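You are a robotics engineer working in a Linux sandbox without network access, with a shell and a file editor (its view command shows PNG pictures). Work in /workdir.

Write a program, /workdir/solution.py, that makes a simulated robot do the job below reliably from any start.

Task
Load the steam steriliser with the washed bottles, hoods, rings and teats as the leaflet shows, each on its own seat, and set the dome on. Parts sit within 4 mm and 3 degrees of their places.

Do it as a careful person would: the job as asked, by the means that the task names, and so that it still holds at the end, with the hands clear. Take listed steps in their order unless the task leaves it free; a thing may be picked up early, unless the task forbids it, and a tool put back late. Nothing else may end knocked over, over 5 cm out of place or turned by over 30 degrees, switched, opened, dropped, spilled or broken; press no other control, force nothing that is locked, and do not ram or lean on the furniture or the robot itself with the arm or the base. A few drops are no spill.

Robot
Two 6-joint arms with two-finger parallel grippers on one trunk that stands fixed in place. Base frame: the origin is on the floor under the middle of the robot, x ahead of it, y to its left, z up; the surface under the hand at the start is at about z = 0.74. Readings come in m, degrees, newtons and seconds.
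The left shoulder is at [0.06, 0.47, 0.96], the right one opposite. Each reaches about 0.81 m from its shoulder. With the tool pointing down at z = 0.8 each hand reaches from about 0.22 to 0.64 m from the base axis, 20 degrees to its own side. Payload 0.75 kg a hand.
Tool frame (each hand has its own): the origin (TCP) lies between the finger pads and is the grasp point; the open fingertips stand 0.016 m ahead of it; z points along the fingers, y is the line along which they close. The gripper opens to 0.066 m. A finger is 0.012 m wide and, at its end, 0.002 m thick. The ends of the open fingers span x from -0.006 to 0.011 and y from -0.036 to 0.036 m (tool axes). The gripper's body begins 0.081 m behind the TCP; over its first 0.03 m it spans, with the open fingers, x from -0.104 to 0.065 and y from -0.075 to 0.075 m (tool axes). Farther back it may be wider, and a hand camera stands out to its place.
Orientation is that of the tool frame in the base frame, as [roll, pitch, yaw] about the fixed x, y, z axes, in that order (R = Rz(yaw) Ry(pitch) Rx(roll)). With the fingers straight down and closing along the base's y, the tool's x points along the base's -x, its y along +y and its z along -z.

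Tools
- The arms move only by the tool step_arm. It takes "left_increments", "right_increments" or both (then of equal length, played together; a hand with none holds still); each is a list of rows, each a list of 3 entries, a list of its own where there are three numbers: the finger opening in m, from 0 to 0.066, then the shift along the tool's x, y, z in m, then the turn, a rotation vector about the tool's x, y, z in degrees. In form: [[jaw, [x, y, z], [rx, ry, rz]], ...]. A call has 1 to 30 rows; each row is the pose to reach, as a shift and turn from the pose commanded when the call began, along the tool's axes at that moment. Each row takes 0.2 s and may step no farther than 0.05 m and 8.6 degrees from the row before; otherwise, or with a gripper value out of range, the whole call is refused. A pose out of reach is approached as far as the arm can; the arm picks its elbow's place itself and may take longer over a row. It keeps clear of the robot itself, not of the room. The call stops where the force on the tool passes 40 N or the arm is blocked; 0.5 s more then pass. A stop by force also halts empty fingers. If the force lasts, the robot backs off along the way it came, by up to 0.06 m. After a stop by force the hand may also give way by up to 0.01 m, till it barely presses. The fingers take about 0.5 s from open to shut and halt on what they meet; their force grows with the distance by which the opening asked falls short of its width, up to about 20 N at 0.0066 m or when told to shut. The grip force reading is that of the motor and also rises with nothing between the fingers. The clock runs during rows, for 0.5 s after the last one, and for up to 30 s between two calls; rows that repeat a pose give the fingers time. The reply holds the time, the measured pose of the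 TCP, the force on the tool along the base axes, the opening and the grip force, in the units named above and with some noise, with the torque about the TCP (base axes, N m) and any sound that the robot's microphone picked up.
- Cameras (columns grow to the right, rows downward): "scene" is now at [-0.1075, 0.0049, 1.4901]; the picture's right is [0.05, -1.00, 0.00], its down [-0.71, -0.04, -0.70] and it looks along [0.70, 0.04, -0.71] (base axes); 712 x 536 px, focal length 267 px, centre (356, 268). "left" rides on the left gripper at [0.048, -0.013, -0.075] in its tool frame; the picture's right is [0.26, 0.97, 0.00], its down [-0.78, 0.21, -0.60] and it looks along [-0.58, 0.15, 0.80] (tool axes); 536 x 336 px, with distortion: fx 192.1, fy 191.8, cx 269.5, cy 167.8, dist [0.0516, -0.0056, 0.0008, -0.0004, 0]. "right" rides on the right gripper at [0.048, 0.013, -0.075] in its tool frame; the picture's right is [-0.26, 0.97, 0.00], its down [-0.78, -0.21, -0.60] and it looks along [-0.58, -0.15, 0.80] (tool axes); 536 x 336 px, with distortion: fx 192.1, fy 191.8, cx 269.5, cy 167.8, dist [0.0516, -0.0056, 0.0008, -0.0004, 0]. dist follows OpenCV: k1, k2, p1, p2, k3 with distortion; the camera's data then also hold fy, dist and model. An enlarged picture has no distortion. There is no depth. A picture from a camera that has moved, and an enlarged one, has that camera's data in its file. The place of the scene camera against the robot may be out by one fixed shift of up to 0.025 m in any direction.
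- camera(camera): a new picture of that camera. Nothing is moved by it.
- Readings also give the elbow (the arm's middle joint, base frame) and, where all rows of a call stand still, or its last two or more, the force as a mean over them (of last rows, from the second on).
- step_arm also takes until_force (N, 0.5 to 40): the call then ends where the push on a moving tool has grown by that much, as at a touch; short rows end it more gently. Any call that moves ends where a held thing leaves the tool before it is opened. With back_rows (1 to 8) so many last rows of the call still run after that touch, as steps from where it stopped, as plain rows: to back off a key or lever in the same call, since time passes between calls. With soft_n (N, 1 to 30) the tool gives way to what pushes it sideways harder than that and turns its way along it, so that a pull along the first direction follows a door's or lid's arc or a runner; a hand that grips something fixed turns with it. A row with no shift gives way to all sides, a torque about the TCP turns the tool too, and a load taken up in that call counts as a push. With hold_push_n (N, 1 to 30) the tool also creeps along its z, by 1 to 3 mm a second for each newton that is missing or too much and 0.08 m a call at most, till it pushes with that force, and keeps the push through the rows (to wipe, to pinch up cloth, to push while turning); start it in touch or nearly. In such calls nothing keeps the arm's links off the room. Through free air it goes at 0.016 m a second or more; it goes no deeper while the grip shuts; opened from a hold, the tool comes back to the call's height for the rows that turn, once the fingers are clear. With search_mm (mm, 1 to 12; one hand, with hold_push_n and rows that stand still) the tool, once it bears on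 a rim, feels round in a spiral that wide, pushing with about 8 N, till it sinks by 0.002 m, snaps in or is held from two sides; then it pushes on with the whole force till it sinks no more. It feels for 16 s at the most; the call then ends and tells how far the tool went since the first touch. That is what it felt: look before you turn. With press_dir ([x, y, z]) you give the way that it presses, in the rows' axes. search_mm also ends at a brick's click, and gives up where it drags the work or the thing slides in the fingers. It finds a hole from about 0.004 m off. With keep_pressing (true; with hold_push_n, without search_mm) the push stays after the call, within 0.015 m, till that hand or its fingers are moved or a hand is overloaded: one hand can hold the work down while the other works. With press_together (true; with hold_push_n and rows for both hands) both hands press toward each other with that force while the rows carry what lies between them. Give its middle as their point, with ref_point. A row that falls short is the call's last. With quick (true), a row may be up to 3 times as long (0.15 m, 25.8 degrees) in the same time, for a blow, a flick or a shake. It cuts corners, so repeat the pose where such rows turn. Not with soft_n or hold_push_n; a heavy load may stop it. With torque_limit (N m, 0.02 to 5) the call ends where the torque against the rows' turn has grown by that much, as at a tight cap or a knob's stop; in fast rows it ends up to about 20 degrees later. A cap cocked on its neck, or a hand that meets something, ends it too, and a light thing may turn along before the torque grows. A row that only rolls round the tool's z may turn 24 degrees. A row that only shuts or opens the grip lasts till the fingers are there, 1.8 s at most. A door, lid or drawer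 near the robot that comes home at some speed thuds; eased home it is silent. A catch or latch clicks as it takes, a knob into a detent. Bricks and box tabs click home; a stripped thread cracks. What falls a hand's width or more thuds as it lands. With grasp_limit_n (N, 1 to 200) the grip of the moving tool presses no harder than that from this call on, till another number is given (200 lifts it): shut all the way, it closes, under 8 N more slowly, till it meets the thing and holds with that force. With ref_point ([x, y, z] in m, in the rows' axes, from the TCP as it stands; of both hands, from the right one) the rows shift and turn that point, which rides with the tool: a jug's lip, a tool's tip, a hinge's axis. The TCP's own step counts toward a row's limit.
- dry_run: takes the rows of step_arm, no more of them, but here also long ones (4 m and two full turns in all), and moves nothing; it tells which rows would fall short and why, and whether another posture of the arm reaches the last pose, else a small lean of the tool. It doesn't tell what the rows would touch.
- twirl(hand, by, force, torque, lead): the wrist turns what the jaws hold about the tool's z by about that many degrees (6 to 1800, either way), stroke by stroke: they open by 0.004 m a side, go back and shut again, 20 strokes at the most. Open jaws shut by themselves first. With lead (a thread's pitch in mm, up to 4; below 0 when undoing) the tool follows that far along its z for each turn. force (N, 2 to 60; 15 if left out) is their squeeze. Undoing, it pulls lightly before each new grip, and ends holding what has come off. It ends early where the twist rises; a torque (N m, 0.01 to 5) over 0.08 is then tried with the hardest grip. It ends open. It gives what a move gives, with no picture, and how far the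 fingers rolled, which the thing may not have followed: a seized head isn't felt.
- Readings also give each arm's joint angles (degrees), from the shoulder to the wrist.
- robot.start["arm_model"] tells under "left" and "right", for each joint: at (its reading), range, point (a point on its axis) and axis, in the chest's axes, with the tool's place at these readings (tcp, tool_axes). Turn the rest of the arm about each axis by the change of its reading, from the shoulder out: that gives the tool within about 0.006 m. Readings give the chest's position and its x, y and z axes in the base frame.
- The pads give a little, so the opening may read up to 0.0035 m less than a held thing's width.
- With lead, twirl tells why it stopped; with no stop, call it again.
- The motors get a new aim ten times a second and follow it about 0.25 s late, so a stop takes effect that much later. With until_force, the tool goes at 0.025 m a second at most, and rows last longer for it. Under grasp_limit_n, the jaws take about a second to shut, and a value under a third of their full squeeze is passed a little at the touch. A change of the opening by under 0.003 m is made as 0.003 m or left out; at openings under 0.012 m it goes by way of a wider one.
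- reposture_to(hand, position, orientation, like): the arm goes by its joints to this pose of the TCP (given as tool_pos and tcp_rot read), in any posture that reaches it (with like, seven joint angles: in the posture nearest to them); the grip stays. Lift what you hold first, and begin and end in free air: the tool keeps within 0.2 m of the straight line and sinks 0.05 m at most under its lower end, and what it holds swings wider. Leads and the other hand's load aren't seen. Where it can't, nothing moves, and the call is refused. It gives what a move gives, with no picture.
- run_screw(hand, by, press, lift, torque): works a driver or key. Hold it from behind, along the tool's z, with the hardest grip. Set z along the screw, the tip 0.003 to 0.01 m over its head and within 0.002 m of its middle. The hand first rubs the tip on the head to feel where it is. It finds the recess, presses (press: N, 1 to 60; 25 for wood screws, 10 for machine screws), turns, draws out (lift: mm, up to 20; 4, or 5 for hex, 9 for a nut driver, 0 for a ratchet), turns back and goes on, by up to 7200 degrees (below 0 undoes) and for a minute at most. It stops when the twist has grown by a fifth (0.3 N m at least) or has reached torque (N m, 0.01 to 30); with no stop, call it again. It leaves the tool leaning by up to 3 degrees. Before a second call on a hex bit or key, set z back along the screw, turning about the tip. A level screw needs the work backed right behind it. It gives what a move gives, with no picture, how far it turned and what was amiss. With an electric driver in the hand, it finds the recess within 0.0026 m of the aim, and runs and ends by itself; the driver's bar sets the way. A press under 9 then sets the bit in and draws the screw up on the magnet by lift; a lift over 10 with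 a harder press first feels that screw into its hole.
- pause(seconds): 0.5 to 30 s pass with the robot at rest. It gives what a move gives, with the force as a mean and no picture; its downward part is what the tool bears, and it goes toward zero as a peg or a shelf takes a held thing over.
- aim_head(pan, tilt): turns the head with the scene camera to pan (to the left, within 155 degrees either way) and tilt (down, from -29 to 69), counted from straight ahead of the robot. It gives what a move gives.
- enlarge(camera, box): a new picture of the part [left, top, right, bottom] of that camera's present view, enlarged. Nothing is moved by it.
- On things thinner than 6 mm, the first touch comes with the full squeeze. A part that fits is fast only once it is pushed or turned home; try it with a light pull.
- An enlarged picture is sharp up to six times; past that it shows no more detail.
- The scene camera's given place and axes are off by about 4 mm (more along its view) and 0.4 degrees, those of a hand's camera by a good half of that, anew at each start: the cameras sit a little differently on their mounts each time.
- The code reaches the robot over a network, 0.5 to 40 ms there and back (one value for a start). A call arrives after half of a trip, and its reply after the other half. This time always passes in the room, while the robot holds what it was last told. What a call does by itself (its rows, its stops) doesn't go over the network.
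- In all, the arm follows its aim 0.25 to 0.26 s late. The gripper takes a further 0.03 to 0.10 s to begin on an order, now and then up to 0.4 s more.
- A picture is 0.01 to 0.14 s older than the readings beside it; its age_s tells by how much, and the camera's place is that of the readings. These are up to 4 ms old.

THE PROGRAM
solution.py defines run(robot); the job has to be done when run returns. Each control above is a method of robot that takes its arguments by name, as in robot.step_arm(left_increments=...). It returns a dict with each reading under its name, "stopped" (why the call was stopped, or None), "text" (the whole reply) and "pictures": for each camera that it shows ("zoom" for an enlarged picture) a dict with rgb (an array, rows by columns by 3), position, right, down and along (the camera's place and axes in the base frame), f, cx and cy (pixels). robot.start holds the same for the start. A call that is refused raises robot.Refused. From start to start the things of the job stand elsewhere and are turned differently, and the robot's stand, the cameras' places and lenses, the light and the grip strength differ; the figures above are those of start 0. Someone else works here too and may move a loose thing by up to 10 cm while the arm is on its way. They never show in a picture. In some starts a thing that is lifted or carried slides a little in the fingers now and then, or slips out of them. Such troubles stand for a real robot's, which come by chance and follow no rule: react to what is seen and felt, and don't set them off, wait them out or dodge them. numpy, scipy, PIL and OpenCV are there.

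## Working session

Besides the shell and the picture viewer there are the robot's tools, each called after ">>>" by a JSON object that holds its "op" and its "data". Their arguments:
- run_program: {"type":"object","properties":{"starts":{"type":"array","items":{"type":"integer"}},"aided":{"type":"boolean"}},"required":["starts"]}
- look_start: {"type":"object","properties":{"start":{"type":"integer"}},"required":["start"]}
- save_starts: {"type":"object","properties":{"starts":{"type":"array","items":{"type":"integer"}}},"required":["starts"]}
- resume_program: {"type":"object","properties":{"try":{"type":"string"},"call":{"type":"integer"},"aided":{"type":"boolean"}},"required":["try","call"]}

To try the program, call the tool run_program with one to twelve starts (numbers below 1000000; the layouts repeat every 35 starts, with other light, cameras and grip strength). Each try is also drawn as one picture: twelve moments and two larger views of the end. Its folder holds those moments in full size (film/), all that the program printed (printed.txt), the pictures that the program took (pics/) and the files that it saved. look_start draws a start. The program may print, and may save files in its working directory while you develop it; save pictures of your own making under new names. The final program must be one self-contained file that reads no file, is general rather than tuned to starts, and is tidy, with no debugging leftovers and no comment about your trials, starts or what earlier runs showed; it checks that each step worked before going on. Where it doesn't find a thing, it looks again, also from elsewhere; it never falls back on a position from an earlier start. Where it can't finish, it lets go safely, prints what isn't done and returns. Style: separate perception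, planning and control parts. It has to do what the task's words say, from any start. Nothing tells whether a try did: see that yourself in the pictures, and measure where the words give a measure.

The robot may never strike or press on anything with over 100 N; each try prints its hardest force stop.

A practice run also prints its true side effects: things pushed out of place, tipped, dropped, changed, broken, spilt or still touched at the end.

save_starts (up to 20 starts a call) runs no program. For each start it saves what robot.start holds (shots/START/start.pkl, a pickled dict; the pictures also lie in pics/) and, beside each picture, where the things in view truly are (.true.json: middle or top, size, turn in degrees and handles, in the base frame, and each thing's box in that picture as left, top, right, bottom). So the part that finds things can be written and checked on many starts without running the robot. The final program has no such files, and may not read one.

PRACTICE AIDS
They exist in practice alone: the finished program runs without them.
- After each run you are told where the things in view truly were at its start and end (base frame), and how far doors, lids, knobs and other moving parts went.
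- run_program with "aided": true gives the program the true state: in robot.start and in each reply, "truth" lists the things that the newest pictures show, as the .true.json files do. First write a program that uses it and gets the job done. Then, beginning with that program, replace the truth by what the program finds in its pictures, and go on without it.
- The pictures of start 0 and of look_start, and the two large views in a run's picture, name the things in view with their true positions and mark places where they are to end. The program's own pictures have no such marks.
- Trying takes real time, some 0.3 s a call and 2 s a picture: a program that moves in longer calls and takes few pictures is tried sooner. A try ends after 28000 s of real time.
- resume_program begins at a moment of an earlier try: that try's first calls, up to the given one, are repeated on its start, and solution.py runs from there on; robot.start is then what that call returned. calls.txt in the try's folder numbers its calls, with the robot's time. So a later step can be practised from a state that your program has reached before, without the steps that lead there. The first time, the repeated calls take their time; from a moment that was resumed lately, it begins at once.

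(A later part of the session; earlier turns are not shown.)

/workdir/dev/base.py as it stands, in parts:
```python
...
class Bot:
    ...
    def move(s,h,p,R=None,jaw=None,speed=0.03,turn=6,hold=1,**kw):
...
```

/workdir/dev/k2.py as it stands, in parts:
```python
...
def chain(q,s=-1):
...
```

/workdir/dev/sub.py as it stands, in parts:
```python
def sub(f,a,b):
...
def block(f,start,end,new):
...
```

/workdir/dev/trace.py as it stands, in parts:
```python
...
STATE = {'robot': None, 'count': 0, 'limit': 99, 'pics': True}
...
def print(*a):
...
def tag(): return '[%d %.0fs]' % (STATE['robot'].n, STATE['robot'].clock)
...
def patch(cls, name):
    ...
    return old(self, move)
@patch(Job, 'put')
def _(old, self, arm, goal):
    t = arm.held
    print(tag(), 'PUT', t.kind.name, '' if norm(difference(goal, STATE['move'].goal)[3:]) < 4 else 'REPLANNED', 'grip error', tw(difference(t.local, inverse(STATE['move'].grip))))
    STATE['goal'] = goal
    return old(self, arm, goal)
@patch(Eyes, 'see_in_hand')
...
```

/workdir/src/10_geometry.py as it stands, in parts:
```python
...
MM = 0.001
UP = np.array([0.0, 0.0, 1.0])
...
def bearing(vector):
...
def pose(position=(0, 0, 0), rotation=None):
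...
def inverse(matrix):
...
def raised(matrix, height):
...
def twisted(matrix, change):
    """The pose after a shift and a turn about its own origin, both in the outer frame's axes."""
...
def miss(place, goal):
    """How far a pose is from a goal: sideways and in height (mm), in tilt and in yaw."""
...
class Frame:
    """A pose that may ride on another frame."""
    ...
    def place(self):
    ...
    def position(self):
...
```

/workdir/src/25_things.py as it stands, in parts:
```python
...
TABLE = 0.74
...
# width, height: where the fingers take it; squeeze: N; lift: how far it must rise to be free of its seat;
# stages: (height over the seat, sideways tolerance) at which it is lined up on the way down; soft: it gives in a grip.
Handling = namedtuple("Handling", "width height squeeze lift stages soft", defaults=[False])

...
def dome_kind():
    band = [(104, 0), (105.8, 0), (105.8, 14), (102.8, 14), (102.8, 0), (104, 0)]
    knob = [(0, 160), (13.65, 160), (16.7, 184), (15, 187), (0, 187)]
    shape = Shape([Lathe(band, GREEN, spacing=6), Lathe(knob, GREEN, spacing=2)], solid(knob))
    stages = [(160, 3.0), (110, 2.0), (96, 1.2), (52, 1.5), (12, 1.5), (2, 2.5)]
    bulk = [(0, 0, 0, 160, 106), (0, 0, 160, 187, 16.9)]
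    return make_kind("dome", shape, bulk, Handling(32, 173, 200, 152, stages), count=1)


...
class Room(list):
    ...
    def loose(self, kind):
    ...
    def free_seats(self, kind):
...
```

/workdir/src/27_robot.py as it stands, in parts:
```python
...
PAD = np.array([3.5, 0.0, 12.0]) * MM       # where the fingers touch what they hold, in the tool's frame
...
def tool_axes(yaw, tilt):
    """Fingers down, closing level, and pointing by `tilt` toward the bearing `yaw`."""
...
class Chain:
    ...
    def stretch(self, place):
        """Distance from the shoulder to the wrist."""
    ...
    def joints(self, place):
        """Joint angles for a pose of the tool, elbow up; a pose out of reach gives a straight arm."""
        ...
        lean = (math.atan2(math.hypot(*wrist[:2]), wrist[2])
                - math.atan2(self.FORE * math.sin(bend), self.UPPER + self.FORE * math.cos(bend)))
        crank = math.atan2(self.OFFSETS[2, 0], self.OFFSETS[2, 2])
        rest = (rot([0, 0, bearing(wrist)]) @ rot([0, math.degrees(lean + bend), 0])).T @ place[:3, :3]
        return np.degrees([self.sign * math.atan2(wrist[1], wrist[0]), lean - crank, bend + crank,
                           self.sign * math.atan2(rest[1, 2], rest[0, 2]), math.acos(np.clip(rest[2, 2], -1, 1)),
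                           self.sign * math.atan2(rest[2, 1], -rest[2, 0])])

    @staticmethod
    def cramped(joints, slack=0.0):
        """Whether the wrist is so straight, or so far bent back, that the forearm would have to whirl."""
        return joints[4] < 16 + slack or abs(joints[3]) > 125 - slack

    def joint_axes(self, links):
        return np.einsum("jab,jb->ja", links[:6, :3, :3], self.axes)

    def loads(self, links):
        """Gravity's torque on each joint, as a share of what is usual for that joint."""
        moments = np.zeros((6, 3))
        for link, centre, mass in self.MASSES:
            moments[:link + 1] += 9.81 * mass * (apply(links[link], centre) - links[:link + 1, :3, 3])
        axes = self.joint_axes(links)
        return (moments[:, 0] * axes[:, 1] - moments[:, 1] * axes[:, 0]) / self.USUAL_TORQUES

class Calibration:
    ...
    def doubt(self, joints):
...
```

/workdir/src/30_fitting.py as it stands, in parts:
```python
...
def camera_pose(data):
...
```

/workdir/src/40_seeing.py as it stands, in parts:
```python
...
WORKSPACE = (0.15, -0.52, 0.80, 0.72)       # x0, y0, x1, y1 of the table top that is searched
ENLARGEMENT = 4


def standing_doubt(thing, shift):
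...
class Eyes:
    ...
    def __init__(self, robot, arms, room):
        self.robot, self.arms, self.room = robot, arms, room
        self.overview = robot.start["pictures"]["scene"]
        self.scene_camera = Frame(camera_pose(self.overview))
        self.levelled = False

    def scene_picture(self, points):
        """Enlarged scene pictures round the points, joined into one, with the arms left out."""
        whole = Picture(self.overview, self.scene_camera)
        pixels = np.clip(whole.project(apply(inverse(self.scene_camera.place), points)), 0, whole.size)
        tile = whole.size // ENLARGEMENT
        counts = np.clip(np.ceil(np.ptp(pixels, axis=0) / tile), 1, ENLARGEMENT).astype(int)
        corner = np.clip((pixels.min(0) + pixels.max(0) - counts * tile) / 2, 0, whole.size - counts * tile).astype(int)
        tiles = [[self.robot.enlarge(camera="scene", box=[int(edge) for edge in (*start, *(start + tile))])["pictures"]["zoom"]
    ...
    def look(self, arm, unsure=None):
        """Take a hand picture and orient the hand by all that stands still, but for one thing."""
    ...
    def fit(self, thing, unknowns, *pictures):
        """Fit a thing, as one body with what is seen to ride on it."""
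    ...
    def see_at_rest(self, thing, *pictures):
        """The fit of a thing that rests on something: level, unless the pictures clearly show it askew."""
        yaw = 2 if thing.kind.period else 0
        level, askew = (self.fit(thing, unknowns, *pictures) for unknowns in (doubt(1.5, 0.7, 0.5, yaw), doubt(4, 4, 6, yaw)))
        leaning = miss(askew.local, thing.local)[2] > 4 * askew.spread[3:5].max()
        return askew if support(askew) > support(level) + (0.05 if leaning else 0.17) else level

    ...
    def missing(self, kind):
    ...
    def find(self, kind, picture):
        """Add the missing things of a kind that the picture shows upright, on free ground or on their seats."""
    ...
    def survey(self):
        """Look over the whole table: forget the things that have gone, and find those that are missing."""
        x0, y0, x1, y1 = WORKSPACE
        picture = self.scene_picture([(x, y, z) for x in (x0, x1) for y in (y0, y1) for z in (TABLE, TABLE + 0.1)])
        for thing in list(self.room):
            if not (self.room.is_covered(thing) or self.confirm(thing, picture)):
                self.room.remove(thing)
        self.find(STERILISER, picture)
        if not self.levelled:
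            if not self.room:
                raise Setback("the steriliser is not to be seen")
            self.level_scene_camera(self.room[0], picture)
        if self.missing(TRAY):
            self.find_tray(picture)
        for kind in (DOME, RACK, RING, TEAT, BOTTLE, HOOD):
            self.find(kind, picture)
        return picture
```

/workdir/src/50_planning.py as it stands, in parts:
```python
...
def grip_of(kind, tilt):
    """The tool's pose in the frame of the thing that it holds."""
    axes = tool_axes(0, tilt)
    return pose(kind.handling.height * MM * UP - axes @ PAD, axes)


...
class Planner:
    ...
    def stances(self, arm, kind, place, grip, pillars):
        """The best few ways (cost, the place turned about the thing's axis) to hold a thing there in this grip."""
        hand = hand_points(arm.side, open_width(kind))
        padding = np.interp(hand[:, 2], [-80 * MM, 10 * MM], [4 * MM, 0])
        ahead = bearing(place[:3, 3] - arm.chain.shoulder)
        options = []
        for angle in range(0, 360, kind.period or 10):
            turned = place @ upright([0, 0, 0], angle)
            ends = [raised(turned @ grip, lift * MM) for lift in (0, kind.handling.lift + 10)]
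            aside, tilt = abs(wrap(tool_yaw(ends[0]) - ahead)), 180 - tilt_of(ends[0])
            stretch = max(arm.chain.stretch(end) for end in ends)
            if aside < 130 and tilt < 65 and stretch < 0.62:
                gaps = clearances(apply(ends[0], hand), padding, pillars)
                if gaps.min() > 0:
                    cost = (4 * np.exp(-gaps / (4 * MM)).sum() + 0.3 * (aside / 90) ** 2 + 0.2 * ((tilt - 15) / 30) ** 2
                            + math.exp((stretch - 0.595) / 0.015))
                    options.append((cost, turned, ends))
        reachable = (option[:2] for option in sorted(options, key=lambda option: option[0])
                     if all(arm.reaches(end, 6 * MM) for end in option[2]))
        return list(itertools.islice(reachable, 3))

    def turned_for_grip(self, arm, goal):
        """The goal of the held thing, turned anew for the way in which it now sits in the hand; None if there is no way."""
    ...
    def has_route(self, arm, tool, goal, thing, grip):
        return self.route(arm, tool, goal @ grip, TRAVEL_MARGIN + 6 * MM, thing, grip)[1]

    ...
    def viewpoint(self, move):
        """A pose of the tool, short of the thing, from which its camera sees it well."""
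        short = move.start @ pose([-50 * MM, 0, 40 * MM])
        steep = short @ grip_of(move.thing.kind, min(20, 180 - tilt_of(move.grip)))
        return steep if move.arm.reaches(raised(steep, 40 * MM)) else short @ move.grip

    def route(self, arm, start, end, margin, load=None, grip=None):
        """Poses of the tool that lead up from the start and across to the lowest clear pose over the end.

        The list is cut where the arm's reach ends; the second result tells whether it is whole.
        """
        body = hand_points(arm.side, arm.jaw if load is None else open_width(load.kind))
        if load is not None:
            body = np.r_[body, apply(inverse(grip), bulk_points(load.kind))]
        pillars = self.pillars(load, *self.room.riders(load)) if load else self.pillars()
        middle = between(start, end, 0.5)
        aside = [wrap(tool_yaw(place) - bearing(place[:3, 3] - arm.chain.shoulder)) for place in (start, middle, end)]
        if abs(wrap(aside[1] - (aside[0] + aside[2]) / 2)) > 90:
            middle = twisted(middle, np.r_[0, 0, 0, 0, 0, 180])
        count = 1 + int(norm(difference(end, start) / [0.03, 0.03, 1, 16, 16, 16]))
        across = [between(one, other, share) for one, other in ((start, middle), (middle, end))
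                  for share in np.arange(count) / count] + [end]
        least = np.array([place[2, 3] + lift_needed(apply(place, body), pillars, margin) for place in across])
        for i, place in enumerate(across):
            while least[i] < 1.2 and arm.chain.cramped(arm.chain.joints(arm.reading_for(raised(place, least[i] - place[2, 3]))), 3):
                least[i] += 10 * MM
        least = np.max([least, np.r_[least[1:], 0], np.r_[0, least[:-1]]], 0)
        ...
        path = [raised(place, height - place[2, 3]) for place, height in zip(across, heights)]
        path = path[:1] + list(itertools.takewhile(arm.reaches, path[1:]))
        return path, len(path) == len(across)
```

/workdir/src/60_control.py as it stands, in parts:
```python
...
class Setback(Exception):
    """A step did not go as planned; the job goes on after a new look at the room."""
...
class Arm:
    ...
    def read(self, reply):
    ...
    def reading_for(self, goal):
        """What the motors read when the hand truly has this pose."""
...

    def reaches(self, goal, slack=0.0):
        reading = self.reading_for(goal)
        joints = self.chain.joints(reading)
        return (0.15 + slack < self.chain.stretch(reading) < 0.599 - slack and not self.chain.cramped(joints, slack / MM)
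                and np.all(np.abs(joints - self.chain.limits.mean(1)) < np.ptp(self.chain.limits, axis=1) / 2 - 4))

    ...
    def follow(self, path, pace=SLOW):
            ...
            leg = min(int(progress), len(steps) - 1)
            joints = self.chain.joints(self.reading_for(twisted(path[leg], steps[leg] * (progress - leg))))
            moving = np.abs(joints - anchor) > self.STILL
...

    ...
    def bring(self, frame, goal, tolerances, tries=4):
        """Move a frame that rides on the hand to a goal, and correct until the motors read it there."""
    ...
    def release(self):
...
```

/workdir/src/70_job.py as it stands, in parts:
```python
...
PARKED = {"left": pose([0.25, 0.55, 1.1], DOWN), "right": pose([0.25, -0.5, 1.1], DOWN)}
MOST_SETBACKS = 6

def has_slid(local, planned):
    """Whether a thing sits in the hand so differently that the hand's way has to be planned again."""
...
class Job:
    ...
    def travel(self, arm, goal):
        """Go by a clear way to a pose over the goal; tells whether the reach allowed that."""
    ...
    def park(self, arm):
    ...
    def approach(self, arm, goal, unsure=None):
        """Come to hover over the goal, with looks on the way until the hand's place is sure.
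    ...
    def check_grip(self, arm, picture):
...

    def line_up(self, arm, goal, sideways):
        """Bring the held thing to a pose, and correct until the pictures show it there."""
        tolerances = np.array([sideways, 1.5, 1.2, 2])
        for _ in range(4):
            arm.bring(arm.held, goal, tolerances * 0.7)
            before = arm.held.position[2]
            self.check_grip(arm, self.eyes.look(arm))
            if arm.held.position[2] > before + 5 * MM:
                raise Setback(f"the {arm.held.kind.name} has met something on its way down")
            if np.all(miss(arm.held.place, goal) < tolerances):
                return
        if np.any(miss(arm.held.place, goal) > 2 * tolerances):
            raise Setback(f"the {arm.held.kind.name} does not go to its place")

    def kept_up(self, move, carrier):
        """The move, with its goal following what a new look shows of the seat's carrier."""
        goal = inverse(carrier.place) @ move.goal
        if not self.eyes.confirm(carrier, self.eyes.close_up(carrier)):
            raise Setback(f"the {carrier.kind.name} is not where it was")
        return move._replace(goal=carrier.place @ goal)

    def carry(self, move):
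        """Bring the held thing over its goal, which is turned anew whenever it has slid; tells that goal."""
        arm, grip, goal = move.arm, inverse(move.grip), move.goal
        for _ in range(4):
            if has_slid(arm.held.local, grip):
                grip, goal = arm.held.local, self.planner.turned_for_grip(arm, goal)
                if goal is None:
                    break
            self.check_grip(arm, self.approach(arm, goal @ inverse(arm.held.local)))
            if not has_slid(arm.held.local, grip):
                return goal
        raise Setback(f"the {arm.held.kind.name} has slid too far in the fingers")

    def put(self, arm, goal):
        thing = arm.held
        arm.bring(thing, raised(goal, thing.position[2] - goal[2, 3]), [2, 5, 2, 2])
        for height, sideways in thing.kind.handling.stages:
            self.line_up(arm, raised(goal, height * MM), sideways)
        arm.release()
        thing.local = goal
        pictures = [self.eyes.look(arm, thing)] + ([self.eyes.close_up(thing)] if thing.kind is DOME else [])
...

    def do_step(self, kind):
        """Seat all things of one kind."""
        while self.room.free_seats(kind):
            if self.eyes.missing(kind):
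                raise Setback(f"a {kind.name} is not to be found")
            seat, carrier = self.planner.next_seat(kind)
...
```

```bash
cd /workdir && cat > /tmp/e.py <<'E'
exec(open('/workdir/dev/sub.py').read())
J='src/70_job.py'; S='src/40_seeing.py'; T='src/25_things.py'; P='src/50_planning.py'; C='src/60_control.py'; R='src/27_robot.py'
# reach slack
sub(R,'return joints[4] < 16 + slack or abs(joints[3]) > 125 - slack','return joints[4] < 13 + slack or abs(joints[3]) > 128 - slack')
sub(C,'''        return (0.15 + slack < self.chain.stretch(reading) < 0.599 - slack and''','''        return (0.147 + slack < self.chain.stretch(reading) < 0.602 - slack and''')
sub(P,'arm.reaches(end, 6 * MM)','arm.reaches(end, 9 * MM)')
sub(P,'TRAVEL_MARGIN + 6 * MM, thing, grip)[1]','TRAVEL_MARGIN + 6 * MM, thing, grip, 3 * MM)[1]')
sub(P,'move.arm.reaches(raised(steep, 40 * MM))','move.arm.reaches(raised(steep, 40 * MM), 3 * MM)')
sub(P,'margin, load=None, grip=None):','margin, load=None, grip=None, slack=0.0):')
sub(P,'''            while least[i] < 1.2 and arm.chain.cramped(arm.chain.joints(arm.reading_for(raised(place, least[i] - place[2, 3]))), 3):
''','''            while least[i] < 1.2 and arm.chain.cramped(arm.joints_for(raised(place, least[i] - place[2, 3])), 6):
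''')
sub(P,'itertools.takewhile(arm.reaches, path[1:])','itertools.takewhile(lambda place: arm.reaches(place, slack), path[1:])')
sub(C,'''    def reaches(self, goal''','''    def joints_for(self, goal):
        return self.chain.joints(self.reading_for(goal))

    def reaches(self, goal''')
sub(C,'joints = self.chain.joints(self.reading_for(twisted(path[leg], steps[leg] * (progress - leg))))','joints = self.joints_for(twisted(path[leg], steps[leg] * (progress - leg)))')
# deeper grip on the knob
sub(T,'''stages: (height over the seat, sideways tolerance) at which it is lined up on the way down; soft: it gives in a grip.
Handling = namedtuple("Handling", "width height squeeze lift stages soft", defaults=[False])''','''stages: (height over the seat, sideways tolerance) at which it is lined up on the way down; soft: it gives in a grip;
# depth: how much deeper than usual it goes between the fingers.
Handling = namedtuple("Handling", "width height squeeze lift stages soft depth", defaults=[False, 0])''')
sub(T,'Handling(32, 173, 200, 152, stages)','Handling(32, 175, 200, 152, stages, depth=5)')
sub(P,'UP - axes @ PAD, axes)','UP - axes @ (PAD - kind.handling.depth * MM * UP), axes)')
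# only handled things can be askew
sub(S,'''        level, askew = (self.fit(thing, unknowns, *pictures) for unknowns in (doubt(1.5, 0.7, 0.5, yaw), doubt(4, 4, 6, yaw)))
''','''        wide = doubt(4, 4, 6, yaw) if thing.kind.handling else doubt(4, yaw=yaw)
        level, askew = (self.fit(thing, unknowns, *pictures) for unknowns in (doubt(1.5, 0.7, 0.5, yaw), wide))
''')
# head
sub(S,'''        self.overview = robot.start["pictures"]["scene"]
        self.scene_camera = Frame(camera_pose(self.overview))
        self.levelled = False
''','''        self.overview = robot.start["pictures"]["scene"]
        self.scene_camera = Frame(camera_pose(self.overview))
        self.levelled = False
        self.gazes = itertools.cycle(GAZES)

    def turn_head(self):
        pan, tilt = next(self.gazes)
        self.robot.aim_head(pan=pan, tilt=tilt)
        self.overview = self.robot.camera(camera="scene")["pictures"]["scene"]
        self.scene_camera.local = camera_pose(self.overview)
''')
sub(S,'ENLARGEMENT = 4\n','ENLARGEMENT = 4\nGAZES = [(0, 50), (15, 42), (-15, 42)]      # pans and tilts of the head that are tried if the steriliser is not seen\n')
sub(S,'''            if not self.room:
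''','''            if not self.room:
                self.turn_head()
''')
# lookouts
sub(P,'''    def route(self''','''    @staticmethod
    def lookouts(arm, kind):
        """Poses from which a hand's camera looks over its side of the table, well above any thing of this kind."""
        side, height = np.sign(arm.chain.shoulder[1]), TABLE + max(kind.bulk[:, 3].max(), 0.09) + 0.05
        spots = [np.array([x, y * side, height]) for x, y in ((0.25, 0.45), (0.42, 0.45), (0.42, 0.25), (0.25, 0.25), (0.3, 0.1))]
        return [pose(spot, tool_axes(bearing(spot - arm.chain.shoulder), 0)) for spot in spots]

    def route(self''')
block(J,'    def line_up(self','    def kept_up(','''    def line_up(self, arm, goal, sideways):
        """Bring the held thing to a pose, and correct until the pictures show it there; False if it rises in the fingers."""
        tolerances = np.array([sideways, 1.5, 1.2, 2])
        for _ in range(4):
            arm.bring(arm.held, goal, tolerances * 0.7)
            before = arm.held.position[2]
            self.check_grip(arm, self.eyes.look(arm))
            if arm.held.position[2] > before + 5 * MM:
                return False
            if np.all(miss(arm.held.place, goal) < tolerances):
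                break
        return np.all(miss(arm.held.place, goal) < 2 * tolerances)

    def lower(self, arm, goal):
        """Bring the held thing down to its goal by stages; tells whether it got there."""
        arm.bring(arm.held, raised(goal, arm.held.position[2] - goal[2, 3]), [2, 5, 2, 2])
        stages = arm.held.kind.handling.stages
        return all(self.line_up(arm, raised(goal, height * MM), sideways) for height, sideways in stages)

''')
block(J,'    def carry(self','        arm.release()\n        thing.local = goal','''    def carry(self, move):
        """Bring the held thing to its goal, which is turned and approached anew whenever it has slid; tells that goal."""
        arm, grip, goal = move.arm, inverse(move.grip), move.goal
        for _ in range(4):
            if has_slid(arm.held.local, grip):
                grip, goal = arm.held.local, self.planner.turned_for_grip(arm, goal)
                if goal is None:
                    break
            self.check_grip(arm, self.approach(arm, goal @ inverse(arm.held.local)))
            if not has_slid(arm.held.local, grip) and self.lower(arm, goal):
                return goal
        raise Setback(f"the {arm.held.kind.name} does not go to its place in this grip")

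    def put(self, arm, goal):
        """Let go of the held thing, and see that it stays at its goal."""
        thing = arm.held
''')
sub(J,'''    def do_step(self, kind):''','''    def search(self, kind):
        """Look for missing things with the hands' cameras."""
        for arm in self.arms:
            for lookout in self.planner.lookouts(arm, kind):
                if self.eyes.missing(kind):
                    self.travel(arm, lookout)
                    self.eyes.find(kind, self.eyes.look(arm))
            self.park(arm)

    def do_step(self, kind):''')
sub(J,'''        while self.room.free_seats(kind):
            if self.eyes.missing(kind):
''','''        self.search(kind)
        while self.room.free_seats(kind):
            if not self.room.loose(kind):
''')
sub(J,'MOST_SETBACKS = 6','MOST_SETBACKS = 8')
sub('dev/trace.py',"""@patch(Job, 'put')
def _(old, self, arm, goal):""","""@patch(Job, 'lower')
def _(old, self, arm, goal):""")
sub('dev/trace.py',"""    STATE['goal'] = goal
    return old(self, arm, goal)""","""    STATE['goal'] = goal; r = old(self, arm, goal)
    if not r: print(tag(), 'LOWER FAILED')
    return r""")
E
python3 /tmp/e.py && python3 dev/build.py dev/hooks.py dev/trace.py && python3 dev/p2.py 020_start12 020_start11 | cut -c1-150 && sed -n 55,135p src/70_job.py
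```

```text
1777 lines
   hood left cost 3.88 tilt 56 yaws -80 -0 clear [10.1  7.5] stretch 0.376 0.506 t 1.8 [0.4187 0.4659] [ 0.3736 -0.0168]
   hood left cost 3.61 tilt 20 yaws -50 -120 clear [16.5  4.8] stretch 0.316 0.554 t 1.2 [0.4192 0.392 ] [0.4452 0.0544]
   hood left cost 1.77 tilt 37 yaws -50 -0 clear [14.2  7.7] stretch 0.286 0.432 t 1.1 [0.4197 0.3179] [0.3024 0.0548]
   hood left cost 2.28 tilt 44 yaws -60 -90 clear [9.8 7.6] stretch 0.307 0.373 t 0.5 [0.4201 0.2439] [0.374 0.126]
   bottle left cost 0.39 tilt 20 yaws -40 -30 clear [18.  17.9] stretch 0.395 0.541 t 1.0 [0.5008 0.4666] [0.4242 0.004 ]
   bottle left cost 0.32 tilt 20 yaws -50 -10 clear [24.8 18.2] stretch 0.402 0.507 t 0.9 [0.5014 0.3925] [0.3232 0.0042]
   bottle left cost 0.22 tilt 20 yaws -50 -90 clear [25.  23.8] stretch 0.414 0.484 t 0.5 [0.5018 0.3185] [0.4244 0.105 ]
   bottle left cost 0.07 tilt 20 yaws -40 -40 clear [27.8 24.4] stretch 0.434 0.400 t 0.3 [0.5023 0.2444] [0.3234 0.1052]
   rack right cost 0.72 tilt 30 yaws 90 90 clear [26.   9.1] stretch 0.299 0.548 t 0.1 [ 0.293  -0.1801] [0.3738 0.0546]
   ring left cost 5.35 tilt 10 yaws 40 -40 clear [5.2 5.2] stretch 0.278 0.564 t 1.9 [0.3451 0.3914] [ 0.3736 -0.0084]
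   ring left cost 4.77 tilt 20 yaws -120 -120 clear [4.5 4.5] stretch 0.333 0.565 t 1.4 [0.3456 0.3174] [0.4368 0.0544]
   ring left cost 4.34 tilt 0 yaws -50 -130 clear [6. 6.] stretch 0.287 0.513 t 1.1 [0.3446 0.4654] [0.3108 0.0548]
   ring left cost 4.53 tilt 20 yaws -90 -30 clear [4.5 4.5] stretch 0.327 0.434 t 0.5 [0.346  0.2434] [0.374  0.1176]
   teat left cost 3.12 tilt 20 yaws -100 -120 clear [10.5  7.2] stretch 0.280 0.585 t 2.0 [0.2781 0.243 ] [0.4196 0.0085]
   teat left cost 1.65 tilt 0 yaws -30 -40 clear [12.   8.6] stretch 0.270 0.563 t 1.6 [0.2776 0.317 ] [0.3277 0.0088]
   teat left cost 1.55 tilt 0 yaws -20 -50 clear [12.   8.6] stretch 0.235 0.547 t 0.9 [0.2769 0.3909] [0.4199 0.1004]
   teat left cost 1.89 tilt 0 yaws -20 -130 clear [12.   8.6] stretch 0.220 0.488 t 0.5 [0.2766 0.4649] [0.328  0.1007]
   dome right cost 0.67 tilt 50 yaws 40 50 clear [30.  23.8] stretch 0.326 0.482 t 0.2 [ 0.4897 -0.3239] [0.3738 0.0546]
   hood left cost 3.87 tilt 56 yaws -90 -90 clear [12.1  7.5] stretch 0.493 0.554 t 0.9 [0.5185 0.4619] [0.5533 0.0454]
   hood left cost 4.54 tilt 50 yaws -40 -0 clear [9.7 7.3] stretch 0.341 0.560 t 1.0 [0.5182 0.3878] [ 0.4816 -0.0258]
   hood left cost 1.62 tilt 30 yaws -50 -90 clear [16.  8.] stretch 0.400 0.493 t 0.9 [0.5179 0.3138] [0.4821 0.1171]
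   hood left cost 1.94 tilt 30 yaws -60 -0 clear [13.2  8. ] stretch 0.430 0.493 t 0.6 [0.5177 0.2398] [0.4104 0.0459]
   bottle left cost 1.69 tilt 37 yaws -40 -30 clear [20.1  9.9] stretch 0.452 0.557 t 0.6 [0.6007 0.4615] [ 0.5322 -0.005 ]
   bottle left cost 0.39 tilt 30 yaws -50 -80 clear [25.4 21.5] stretch 0.477 0.540 t 0.5 [0.6005 0.3875] [0.5325 0.096 ]
   bottle left cost 0.37 tilt 30 yaws -40 -10 clear [20.1 21.5] stretch 0.473 0.540 t 0.5 [0.6002 0.3133] [ 0.4312 -0.0047]
   bottle left cost 0.08 tilt 20 yaws -30 -30 clear [30.  23.6] stretch 0.522 0.475 t 0.3 [0.5999 0.2393] [0.4315 0.0963]
   rack right cost 1.34 tilt 50 yaws 88 90 clear [25.5  9.1] stretch 0.355 0.562 t 0.1 [ 0.394  -0.1875] [0.4819 0.0457]
   ring left cost 6.86 tilt 37 yaws -110 -90 clear [3.7 3.7] stretch 0.442 0.584 t 1.0 [0.4436 0.2399] [0.5449 0.0455]
   ring left cost 6.99 tilt 37 yaws -110 -0 clear [3.7 3.7] stretch 0.430 0.584 t 0.9 [0.4439 0.3139] [ 0.4816 -0.0173]
   ring left cost 4.08 tilt 10 yaws -40 -40 clear [5.2 5.2] stretch 0.364 0.547 t 0.6 [0.4441 0.3879] [0.4821 0.1087]
   ring left cost 4.58 tilt 10 yaws -90 -50 clear [5.2 5.2] stretch 0.385 0.547 t 0.4 [0.4444 0.462 ] [0.4189 0.0459]
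   teat left cost 8.27 tilt 30 yaws 10 -30 clear [10.   0.9] stretch 0.277 0.583 t 0.7 [0.376  0.3142] [ 0.5277 -0.0004]
   teat left cost 2.13 tilt 20 yaws 0 -40 clear [10.5  7.2] stretch 0.337 0.557 t 0.9 [0.3758 0.2402] [0.528  0.0915]
   teat left cost 2.15 tilt 20 yaws -50 -50 clear [10.5  7.2] stretch 0.276 0.557 t 0.7 [0.3763 0.4622] [ 0.4357 -0.0001]
   teat left cost 1.92 tilt 0 yaws 0 40 clear [12.   8.6] stretch 0.330 0.561 t 0.4 [0.3761 0.3882] [0.436  0.0918]
   dome right cost 1.50 tilt 56 yaws 40 70 clear [30.  24.3] stretch 0.411 0.526 t 0.1 [ 0.5933 -0.3446] [0.4819 0.0457]

    def pick(self, move):
        arm, thing = move.arm, move.thing

        def sight(picture, shift):
            if not self.eyes.refit(thing, picture, standing_doubt(thing, shift)):
                raise Setback(f"the {thing.kind.name} is not where it was")

        self.room.relabel(thing, move.start)
        sight(self.approach(arm, self.planner.viewpoint(move), thing), 3)
        self.approach(arm, thing.place @ move.grip, thing)
        above = max(arm.tool.position[2] - (thing.place @ move.grip)[2, 3], 0)
        arm.bring(arm.tool, raised(thing.place @ move.grip, above), [2, 5, 2, 2])
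        arm.bring(arm.tool, thing.place @ move.grip, [1.5, 1.5, 1.5, 2])
        sight(self.eyes.look(arm, thing), 1.5)
        if np.any(miss(arm.tool.place, thing.place @ move.grip) > [1.3, 1.5, 1.5, 2]):
            arm.bring(arm.tool, thing.place @ move.grip, [1.3, 1.5, 1.5, 2])
        arm.grasp(thing)
        arm.follow([raised(arm.tool.place, (thing.kind.handling.lift + 5) * MM)])
        self.check_grip(arm, self.eyes.look(arm))

    def check_grip(self, arm, picture):
        if not (arm.feels(arm.held.kind) and self.eyes.see_in_hand(arm, picture)):
            raise Setback(f"the {arm.held.kind.name} is not seen in the hand")

    def line_up(self, arm, goal, sideways):
        """Bring the held thing to a pose, and correct until the pictures show it there; False if it rises in the fingers."""
        tolerances = np.array([sideways, 1.5, 1.2, 2])
        for _ in range(4):
            arm.bring(arm.held, goal, tolerances * 0.7)
            before = arm.held.position[2]
            self.check_grip(arm, self.eyes.look(arm))
            if arm.held.position[2] > before + 5 * MM:
                return False
            if np.all(miss(arm.held.place, goal) < tolerances):
                break
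        return np.all(miss(arm.held.place, goal) < 2 * tolerances)

    def lower(self, arm, goal):
        """Bring the held thing down to its goal by stages; tells whether it got there."""
        arm.bring(arm.held, raised(goal, arm.held.position[2] - goal[2, 3]), [2, 5, 2, 2])
        stages = arm.held.kind.handling.stages
        return all(self.line_up(arm, raised(goal, height * MM), sideways) for height, sideways in stages)

    def kept_up(self, move, carrier):
        """The move, with its goal following what a new look shows of the seat's carrier."""
        goal = inverse(carrier.place) @ move.goal
        if not self.eyes.confirm(carrier, self.eyes.close_up(carrier)):
            raise Setback(f"the {carrier.kind.name} is not where it was")
        return move._replace(goal=carrier.place @ goal)

    def carry(self, move):
        """Bring the held thing to its goal, which is turned and approached anew whenever it has slid; tells that goal."""
        arm, grip, goal = move.arm, inverse(move.grip), move.goal
        for _ in range(4):
            if has_slid(arm.held.local, grip):
                grip, goal = arm.held.local, self.planner.turned_for_grip(arm, goal)
                if goal is None:
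                    break
            self.check_grip(arm, self.approach(arm, goal @ inverse(arm.held.local)))
            if not has_slid(arm.held.local, grip) and self.lower(arm, goal):
                return goal
        raise Setback(f"the {arm.held.kind.name} does not go to its place in this grip")

    def put(self, arm, goal):
        """Let go of the held thing, and see that it stays at its goal."""
        thing = arm.held
        arm.release()
        thing.local = goal
        pictures = [self.eyes.look(arm, thing)] + ([self.eyes.close_up(thing)] if thing.kind is DOME else [])
        fit = self.eyes.see_at_rest(thing, *pictures)
        if support(fit) > 0.35:
            thing.local = fit.local
        self.room.settle(thing)
        self.travel(arm, arm.tool.place)
        if not (support(fit) > 0.35 and thing.sits_on(goal)):
            raise Setback(f"the {thing.kind.name} is not seen to sit where it was put")

    def put_back(self, arm):
        """Set the held thing down where it was taken from, without relying on the cameras."""
        try:
```

```bash
cd /workdir && ls && ls runs | tail -20 && wc -l src/*.py && cat src/70_job.py
```

```text
dev
old
pics
runs
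shots
solution.py
src
start0
017_start2
017_start4
017_start6
017_start7
017_start9
018_start10
018_start11
018_start12
018_start13
018_start14
018_start3
019_start3
020_start10
020_start11
020_start12
020_start13
020_start14
020_start15
020_start16
020_start17
   18 src/00_head.py
  119 src/10_geometry.py
  158 src/20_outline.py
  195 src/25_things.py
  201 src/27_robot.py
  214 src/30_fitting.py
  190 src/40_seeing.py
  177 src/50_planning.py
  132 src/60_control.py
  203 src/70_job.py
 1607 total
# =====================================================================================
# The job
# =====================================================================================

PARKED = {"left": pose([0.25, 0.55, 1.1], DOWN), "right": pose([0.25, -0.5, 1.1], DOWN)}
MOST_SETBACKS = 8


def has_slid(local, planned):
    """Whether a thing sits in the hand so differently that the hand's way has to be planned again."""
    step = difference(inverse(local), inverse(planned))
    return norm(step[:3]) > 5 * MM or norm(step[3:]) > 5


class Job:
    def __init__(self, robot):
        self.room = Room()
        self.arms = [Arm(robot, side) for side in SIDES]
        self.eyes = Eyes(robot, self.arms, self.room)
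        self.planner = Planner(self.arms, self.room)

    def travel(self, arm, goal):
        """Go by a clear way to a pose over the goal; tells whether the reach allowed that."""
        margin = TRAVEL_MARGIN + 2 * max(arm.uncertainty(arm.tool.place), arm.uncertainty(goal))
        for sink in (0, max(arm.tool.position[2] - goal[2, 3], 0)):
            path, whole = self.planner.route(arm, raised(arm.tool.place, -sink), goal, margin,
                                             arm.held, arm.held and inverse(arm.held.local))
            if whole:
                break
        arm.follow(path, FAST)
        return whole

    def park(self, arm):
        if miss(arm.tool.place, PARKED[arm.side])[0] > 50:
            self.travel(arm, PARKED[arm.side])

    def approach(self, arm, goal, unsure=None):
        """Come to hover over the goal, with looks on the way until the hand's place is sure.

        A thing that may have been moved serves as a landmark only where the others are not enough.
        """
        for attempt in range(6):
            arrived = self.travel(arm, goal)
            picture = self.eyes.look(arm, unsure if attempt < 2 else None)
            if arrived and arm.uncertainty(goal) < 3 * MM:
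                return picture
        raise Setback(f"the {arm.side} hand could not get its bearings")

    def rehearse(self, move):
        """Get the hand's bearings at the goal while it is empty, as a wide load will block its camera's view."""
        goal = move.goal @ move.grip
        if move.thing.kind.count == 1 and move.arm.uncertainty(goal) > 1.6 * MM:
            self.approach(move.arm, goal @ pose([0, 0, -60 * MM]))
            self.approach(move.arm, goal)

    def pick(self, move):
        arm, thing = move.arm, move.thing

        def sight(picture, shift):
            if not self.eyes.refit(thing, picture, standing_doubt(thing, shift)):
                raise Setback(f"the {thing.kind.name} is not where it was")

        self.room.relabel(thing, move.start)
        sight(self.approach(arm, self.planner.viewpoint(move), thing), 3)
        self.approach(arm, thing.place @ move.grip, thing)
        above = max(arm.tool.position[2] - (thing.place @ move.grip)[2, 3], 0)
        arm.bring(arm.tool, raised(thing.place @ move.grip, above), [2, 5, 2, 2])
        arm.bring(arm.tool, thing.place @ move.grip, [1.5, 1.5, 1.5, 2])
        sight(self.eyes.look(arm, thing), 1.5)
        if np.any(miss(arm.tool.place, thing.place @ move.grip) > [1.3, 1.5, 1.5, 2]):
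            arm.bring(arm.tool, thing.place @ move.grip, [1.3, 1.5, 1.5, 2])
        arm.grasp(thing)
        arm.follow([raised(arm.tool.place, (thing.kind.handling.lift + 5) * MM)])
        self.check_grip(arm, self.eyes.look(arm))

    def check_grip(self, arm, picture):
        if not (arm.feels(arm.held.kind) and self.eyes.see_in_hand(arm, picture)):
            raise Setback(f"the {arm.held.kind.name} is not seen in the hand")

    def line_up(self, arm, goal, sideways):
        """Bring the held thing to a pose, and correct until the pictures show it there; False if it rises in the fingers."""
        tolerances = np.array([sideways, 1.5, 1.2, 2])
        for _ in range(4):
            arm.bring(arm.held, goal, tolerances * 0.7)
            before = arm.held.position[2]
            self.check_grip(arm, self.eyes.look(arm))
            if arm.held.position[2] > before + 5 * MM:
                return False
            if np.all(miss(arm.held.place, goal) < tolerances):
                break
        return np.all(miss(arm.held.place, goal) < 2 * tolerances)

    def lower(self, arm, goal):
        """Bring the held thing down to its goal by stages; tells whether it got there."""
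        arm.bring(arm.held, raised(goal, arm.held.position[2] - goal[2, 3]), [2, 5, 2, 2])
        stages = arm.held.kind.handling.stages
        return all(self.line_up(arm, raised(goal, height * MM), sideways) for height, sideways in stages)

    def kept_up(self, move, carrier):
        """The move, with its goal following what a new look shows of the seat's carrier."""
        goal = inverse(carrier.place) @ move.goal
        if not self.eyes.confirm(carrier, self.eyes.close_up(carrier)):
            raise Setback(f"the {carrier.kind.name} is not where it was")
        return move._replace(goal=carrier.place @ goal)

    def carry(self, move):
        """Bring the held thing to its goal, which is turned and approached anew whenever it has slid; tells that goal."""
        arm, grip, goal = move.arm, inverse(move.grip), move.goal
        for _ in range(4):
            if has_slid(arm.held.local, grip):
                grip, goal = arm.held.local, self.planner.turned_for_grip(arm, goal)
                if goal is None:
                    break
            self.check_grip(arm, self.approach(arm, goal @ inverse(arm.held.local)))
            if not has_slid(arm.held.local, grip) and self.lower(arm, goal):
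                return goal
        raise Setback(f"the {arm.held.kind.name} does not go to its place in this grip")

    def put(self, arm, goal):
        """Let go of the held thing, and see that it stays at its goal."""
        thing = arm.held
        arm.release()
        thing.local = goal
        pictures = [self.eyes.look(arm, thing)] + ([self.eyes.close_up(thing)] if thing.kind is DOME else [])
        fit = self.eyes.see_at_rest(thing, *pictures)
        if support(fit) > 0.35:
            thing.local = fit.local
        self.room.settle(thing)
        self.travel(arm, arm.tool.place)
        if not (support(fit) > 0.35 and thing.sits_on(goal)):
            raise Setback(f"the {thing.kind.name} is not seen to sit where it was put")

    def put_back(self, arm):
        """Set the held thing down where it was taken from, without relying on the cameras."""
        try:
            self.travel(arm, arm.taken_from @ inverse(arm.held.local))
            arm.bring(arm.held, raised(arm.taken_from, arm.held.position[2] - arm.taken_from[2, 3]), [2, 5, 2, 2])
            arm.bring(arm.held, raised(arm.taken_from, 1.5 * MM), [2, 1.5, 2, 2], tries=2)
        finally:
            arm.release()

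    def stand_back(self):
        """Put back what the hands hold, and take them out of the way."""
        for arm in self.arms:
            if arm.held and arm.feels(arm.held.kind):
                self.put_back(arm)
            elif arm.held:
                self.room.remove(arm.held)
                arm.release()
            self.park(arm)

    def search(self, kind):
        """Look for missing things with the hands' cameras."""
        for arm in self.arms:
            for lookout in self.planner.lookouts(arm, kind):
                if self.eyes.missing(kind):
                    self.travel(arm, lookout)
                    self.eyes.find(kind, self.eyes.look(arm))
            self.park(arm)

    def do_step(self, kind):
        """Seat all things of one kind."""
        self.search(kind)
        while self.room.free_seats(kind):
            if not self.room.loose(kind):
                raise Setback(f"a {kind.name} is not to be found")
            seat, carrier = self.planner.next_seat(kind)
            move = self.planner.next_move(self.room.loose(kind), seat)
            if move is None:
                raise Setback(f"there is no way to bring a {kind.name} to its seat")
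            for arm in self.arms:
                if arm is not move.arm:
                    self.park(arm)
            move.arm.jaw = open_width(kind)
            self.rehearse(move)
            self.pick(move)
            self.put(move.arm, self.carry(self.kept_up(move, carrier)))

    def left_to_do(self):
        return sum(count for _, count in self.room.undone())

    def run(self):
        """Work through the leaflet, and give up only after many setbacks with no headway between them."""
        setbacks, least_left = 0, self.left_to_do()
        while setbacks < MOST_SETBACKS:
            try:
                self.stand_back()
                self.eyes.survey()
                if not self.room.undone():
                    print("The steriliser is loaded and its dome is on.")
                    return
                self.do_step(self.room.undone()[0][0])
            except Setback as setback:
                print(f"Setback: {setback}.")
                setbacks = 1 if self.left_to_do() < least_left else setbacks + 1
                least_left = min(least_left, self.left_to_do())
        with contextlib.suppress(Setback):
            self.stand_back()
        print("Not done:", ", ".join(f"{count} x {kind.name}" for kind, count in self.room.undone()))


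def run(robot):
    Job(robot).run()
```

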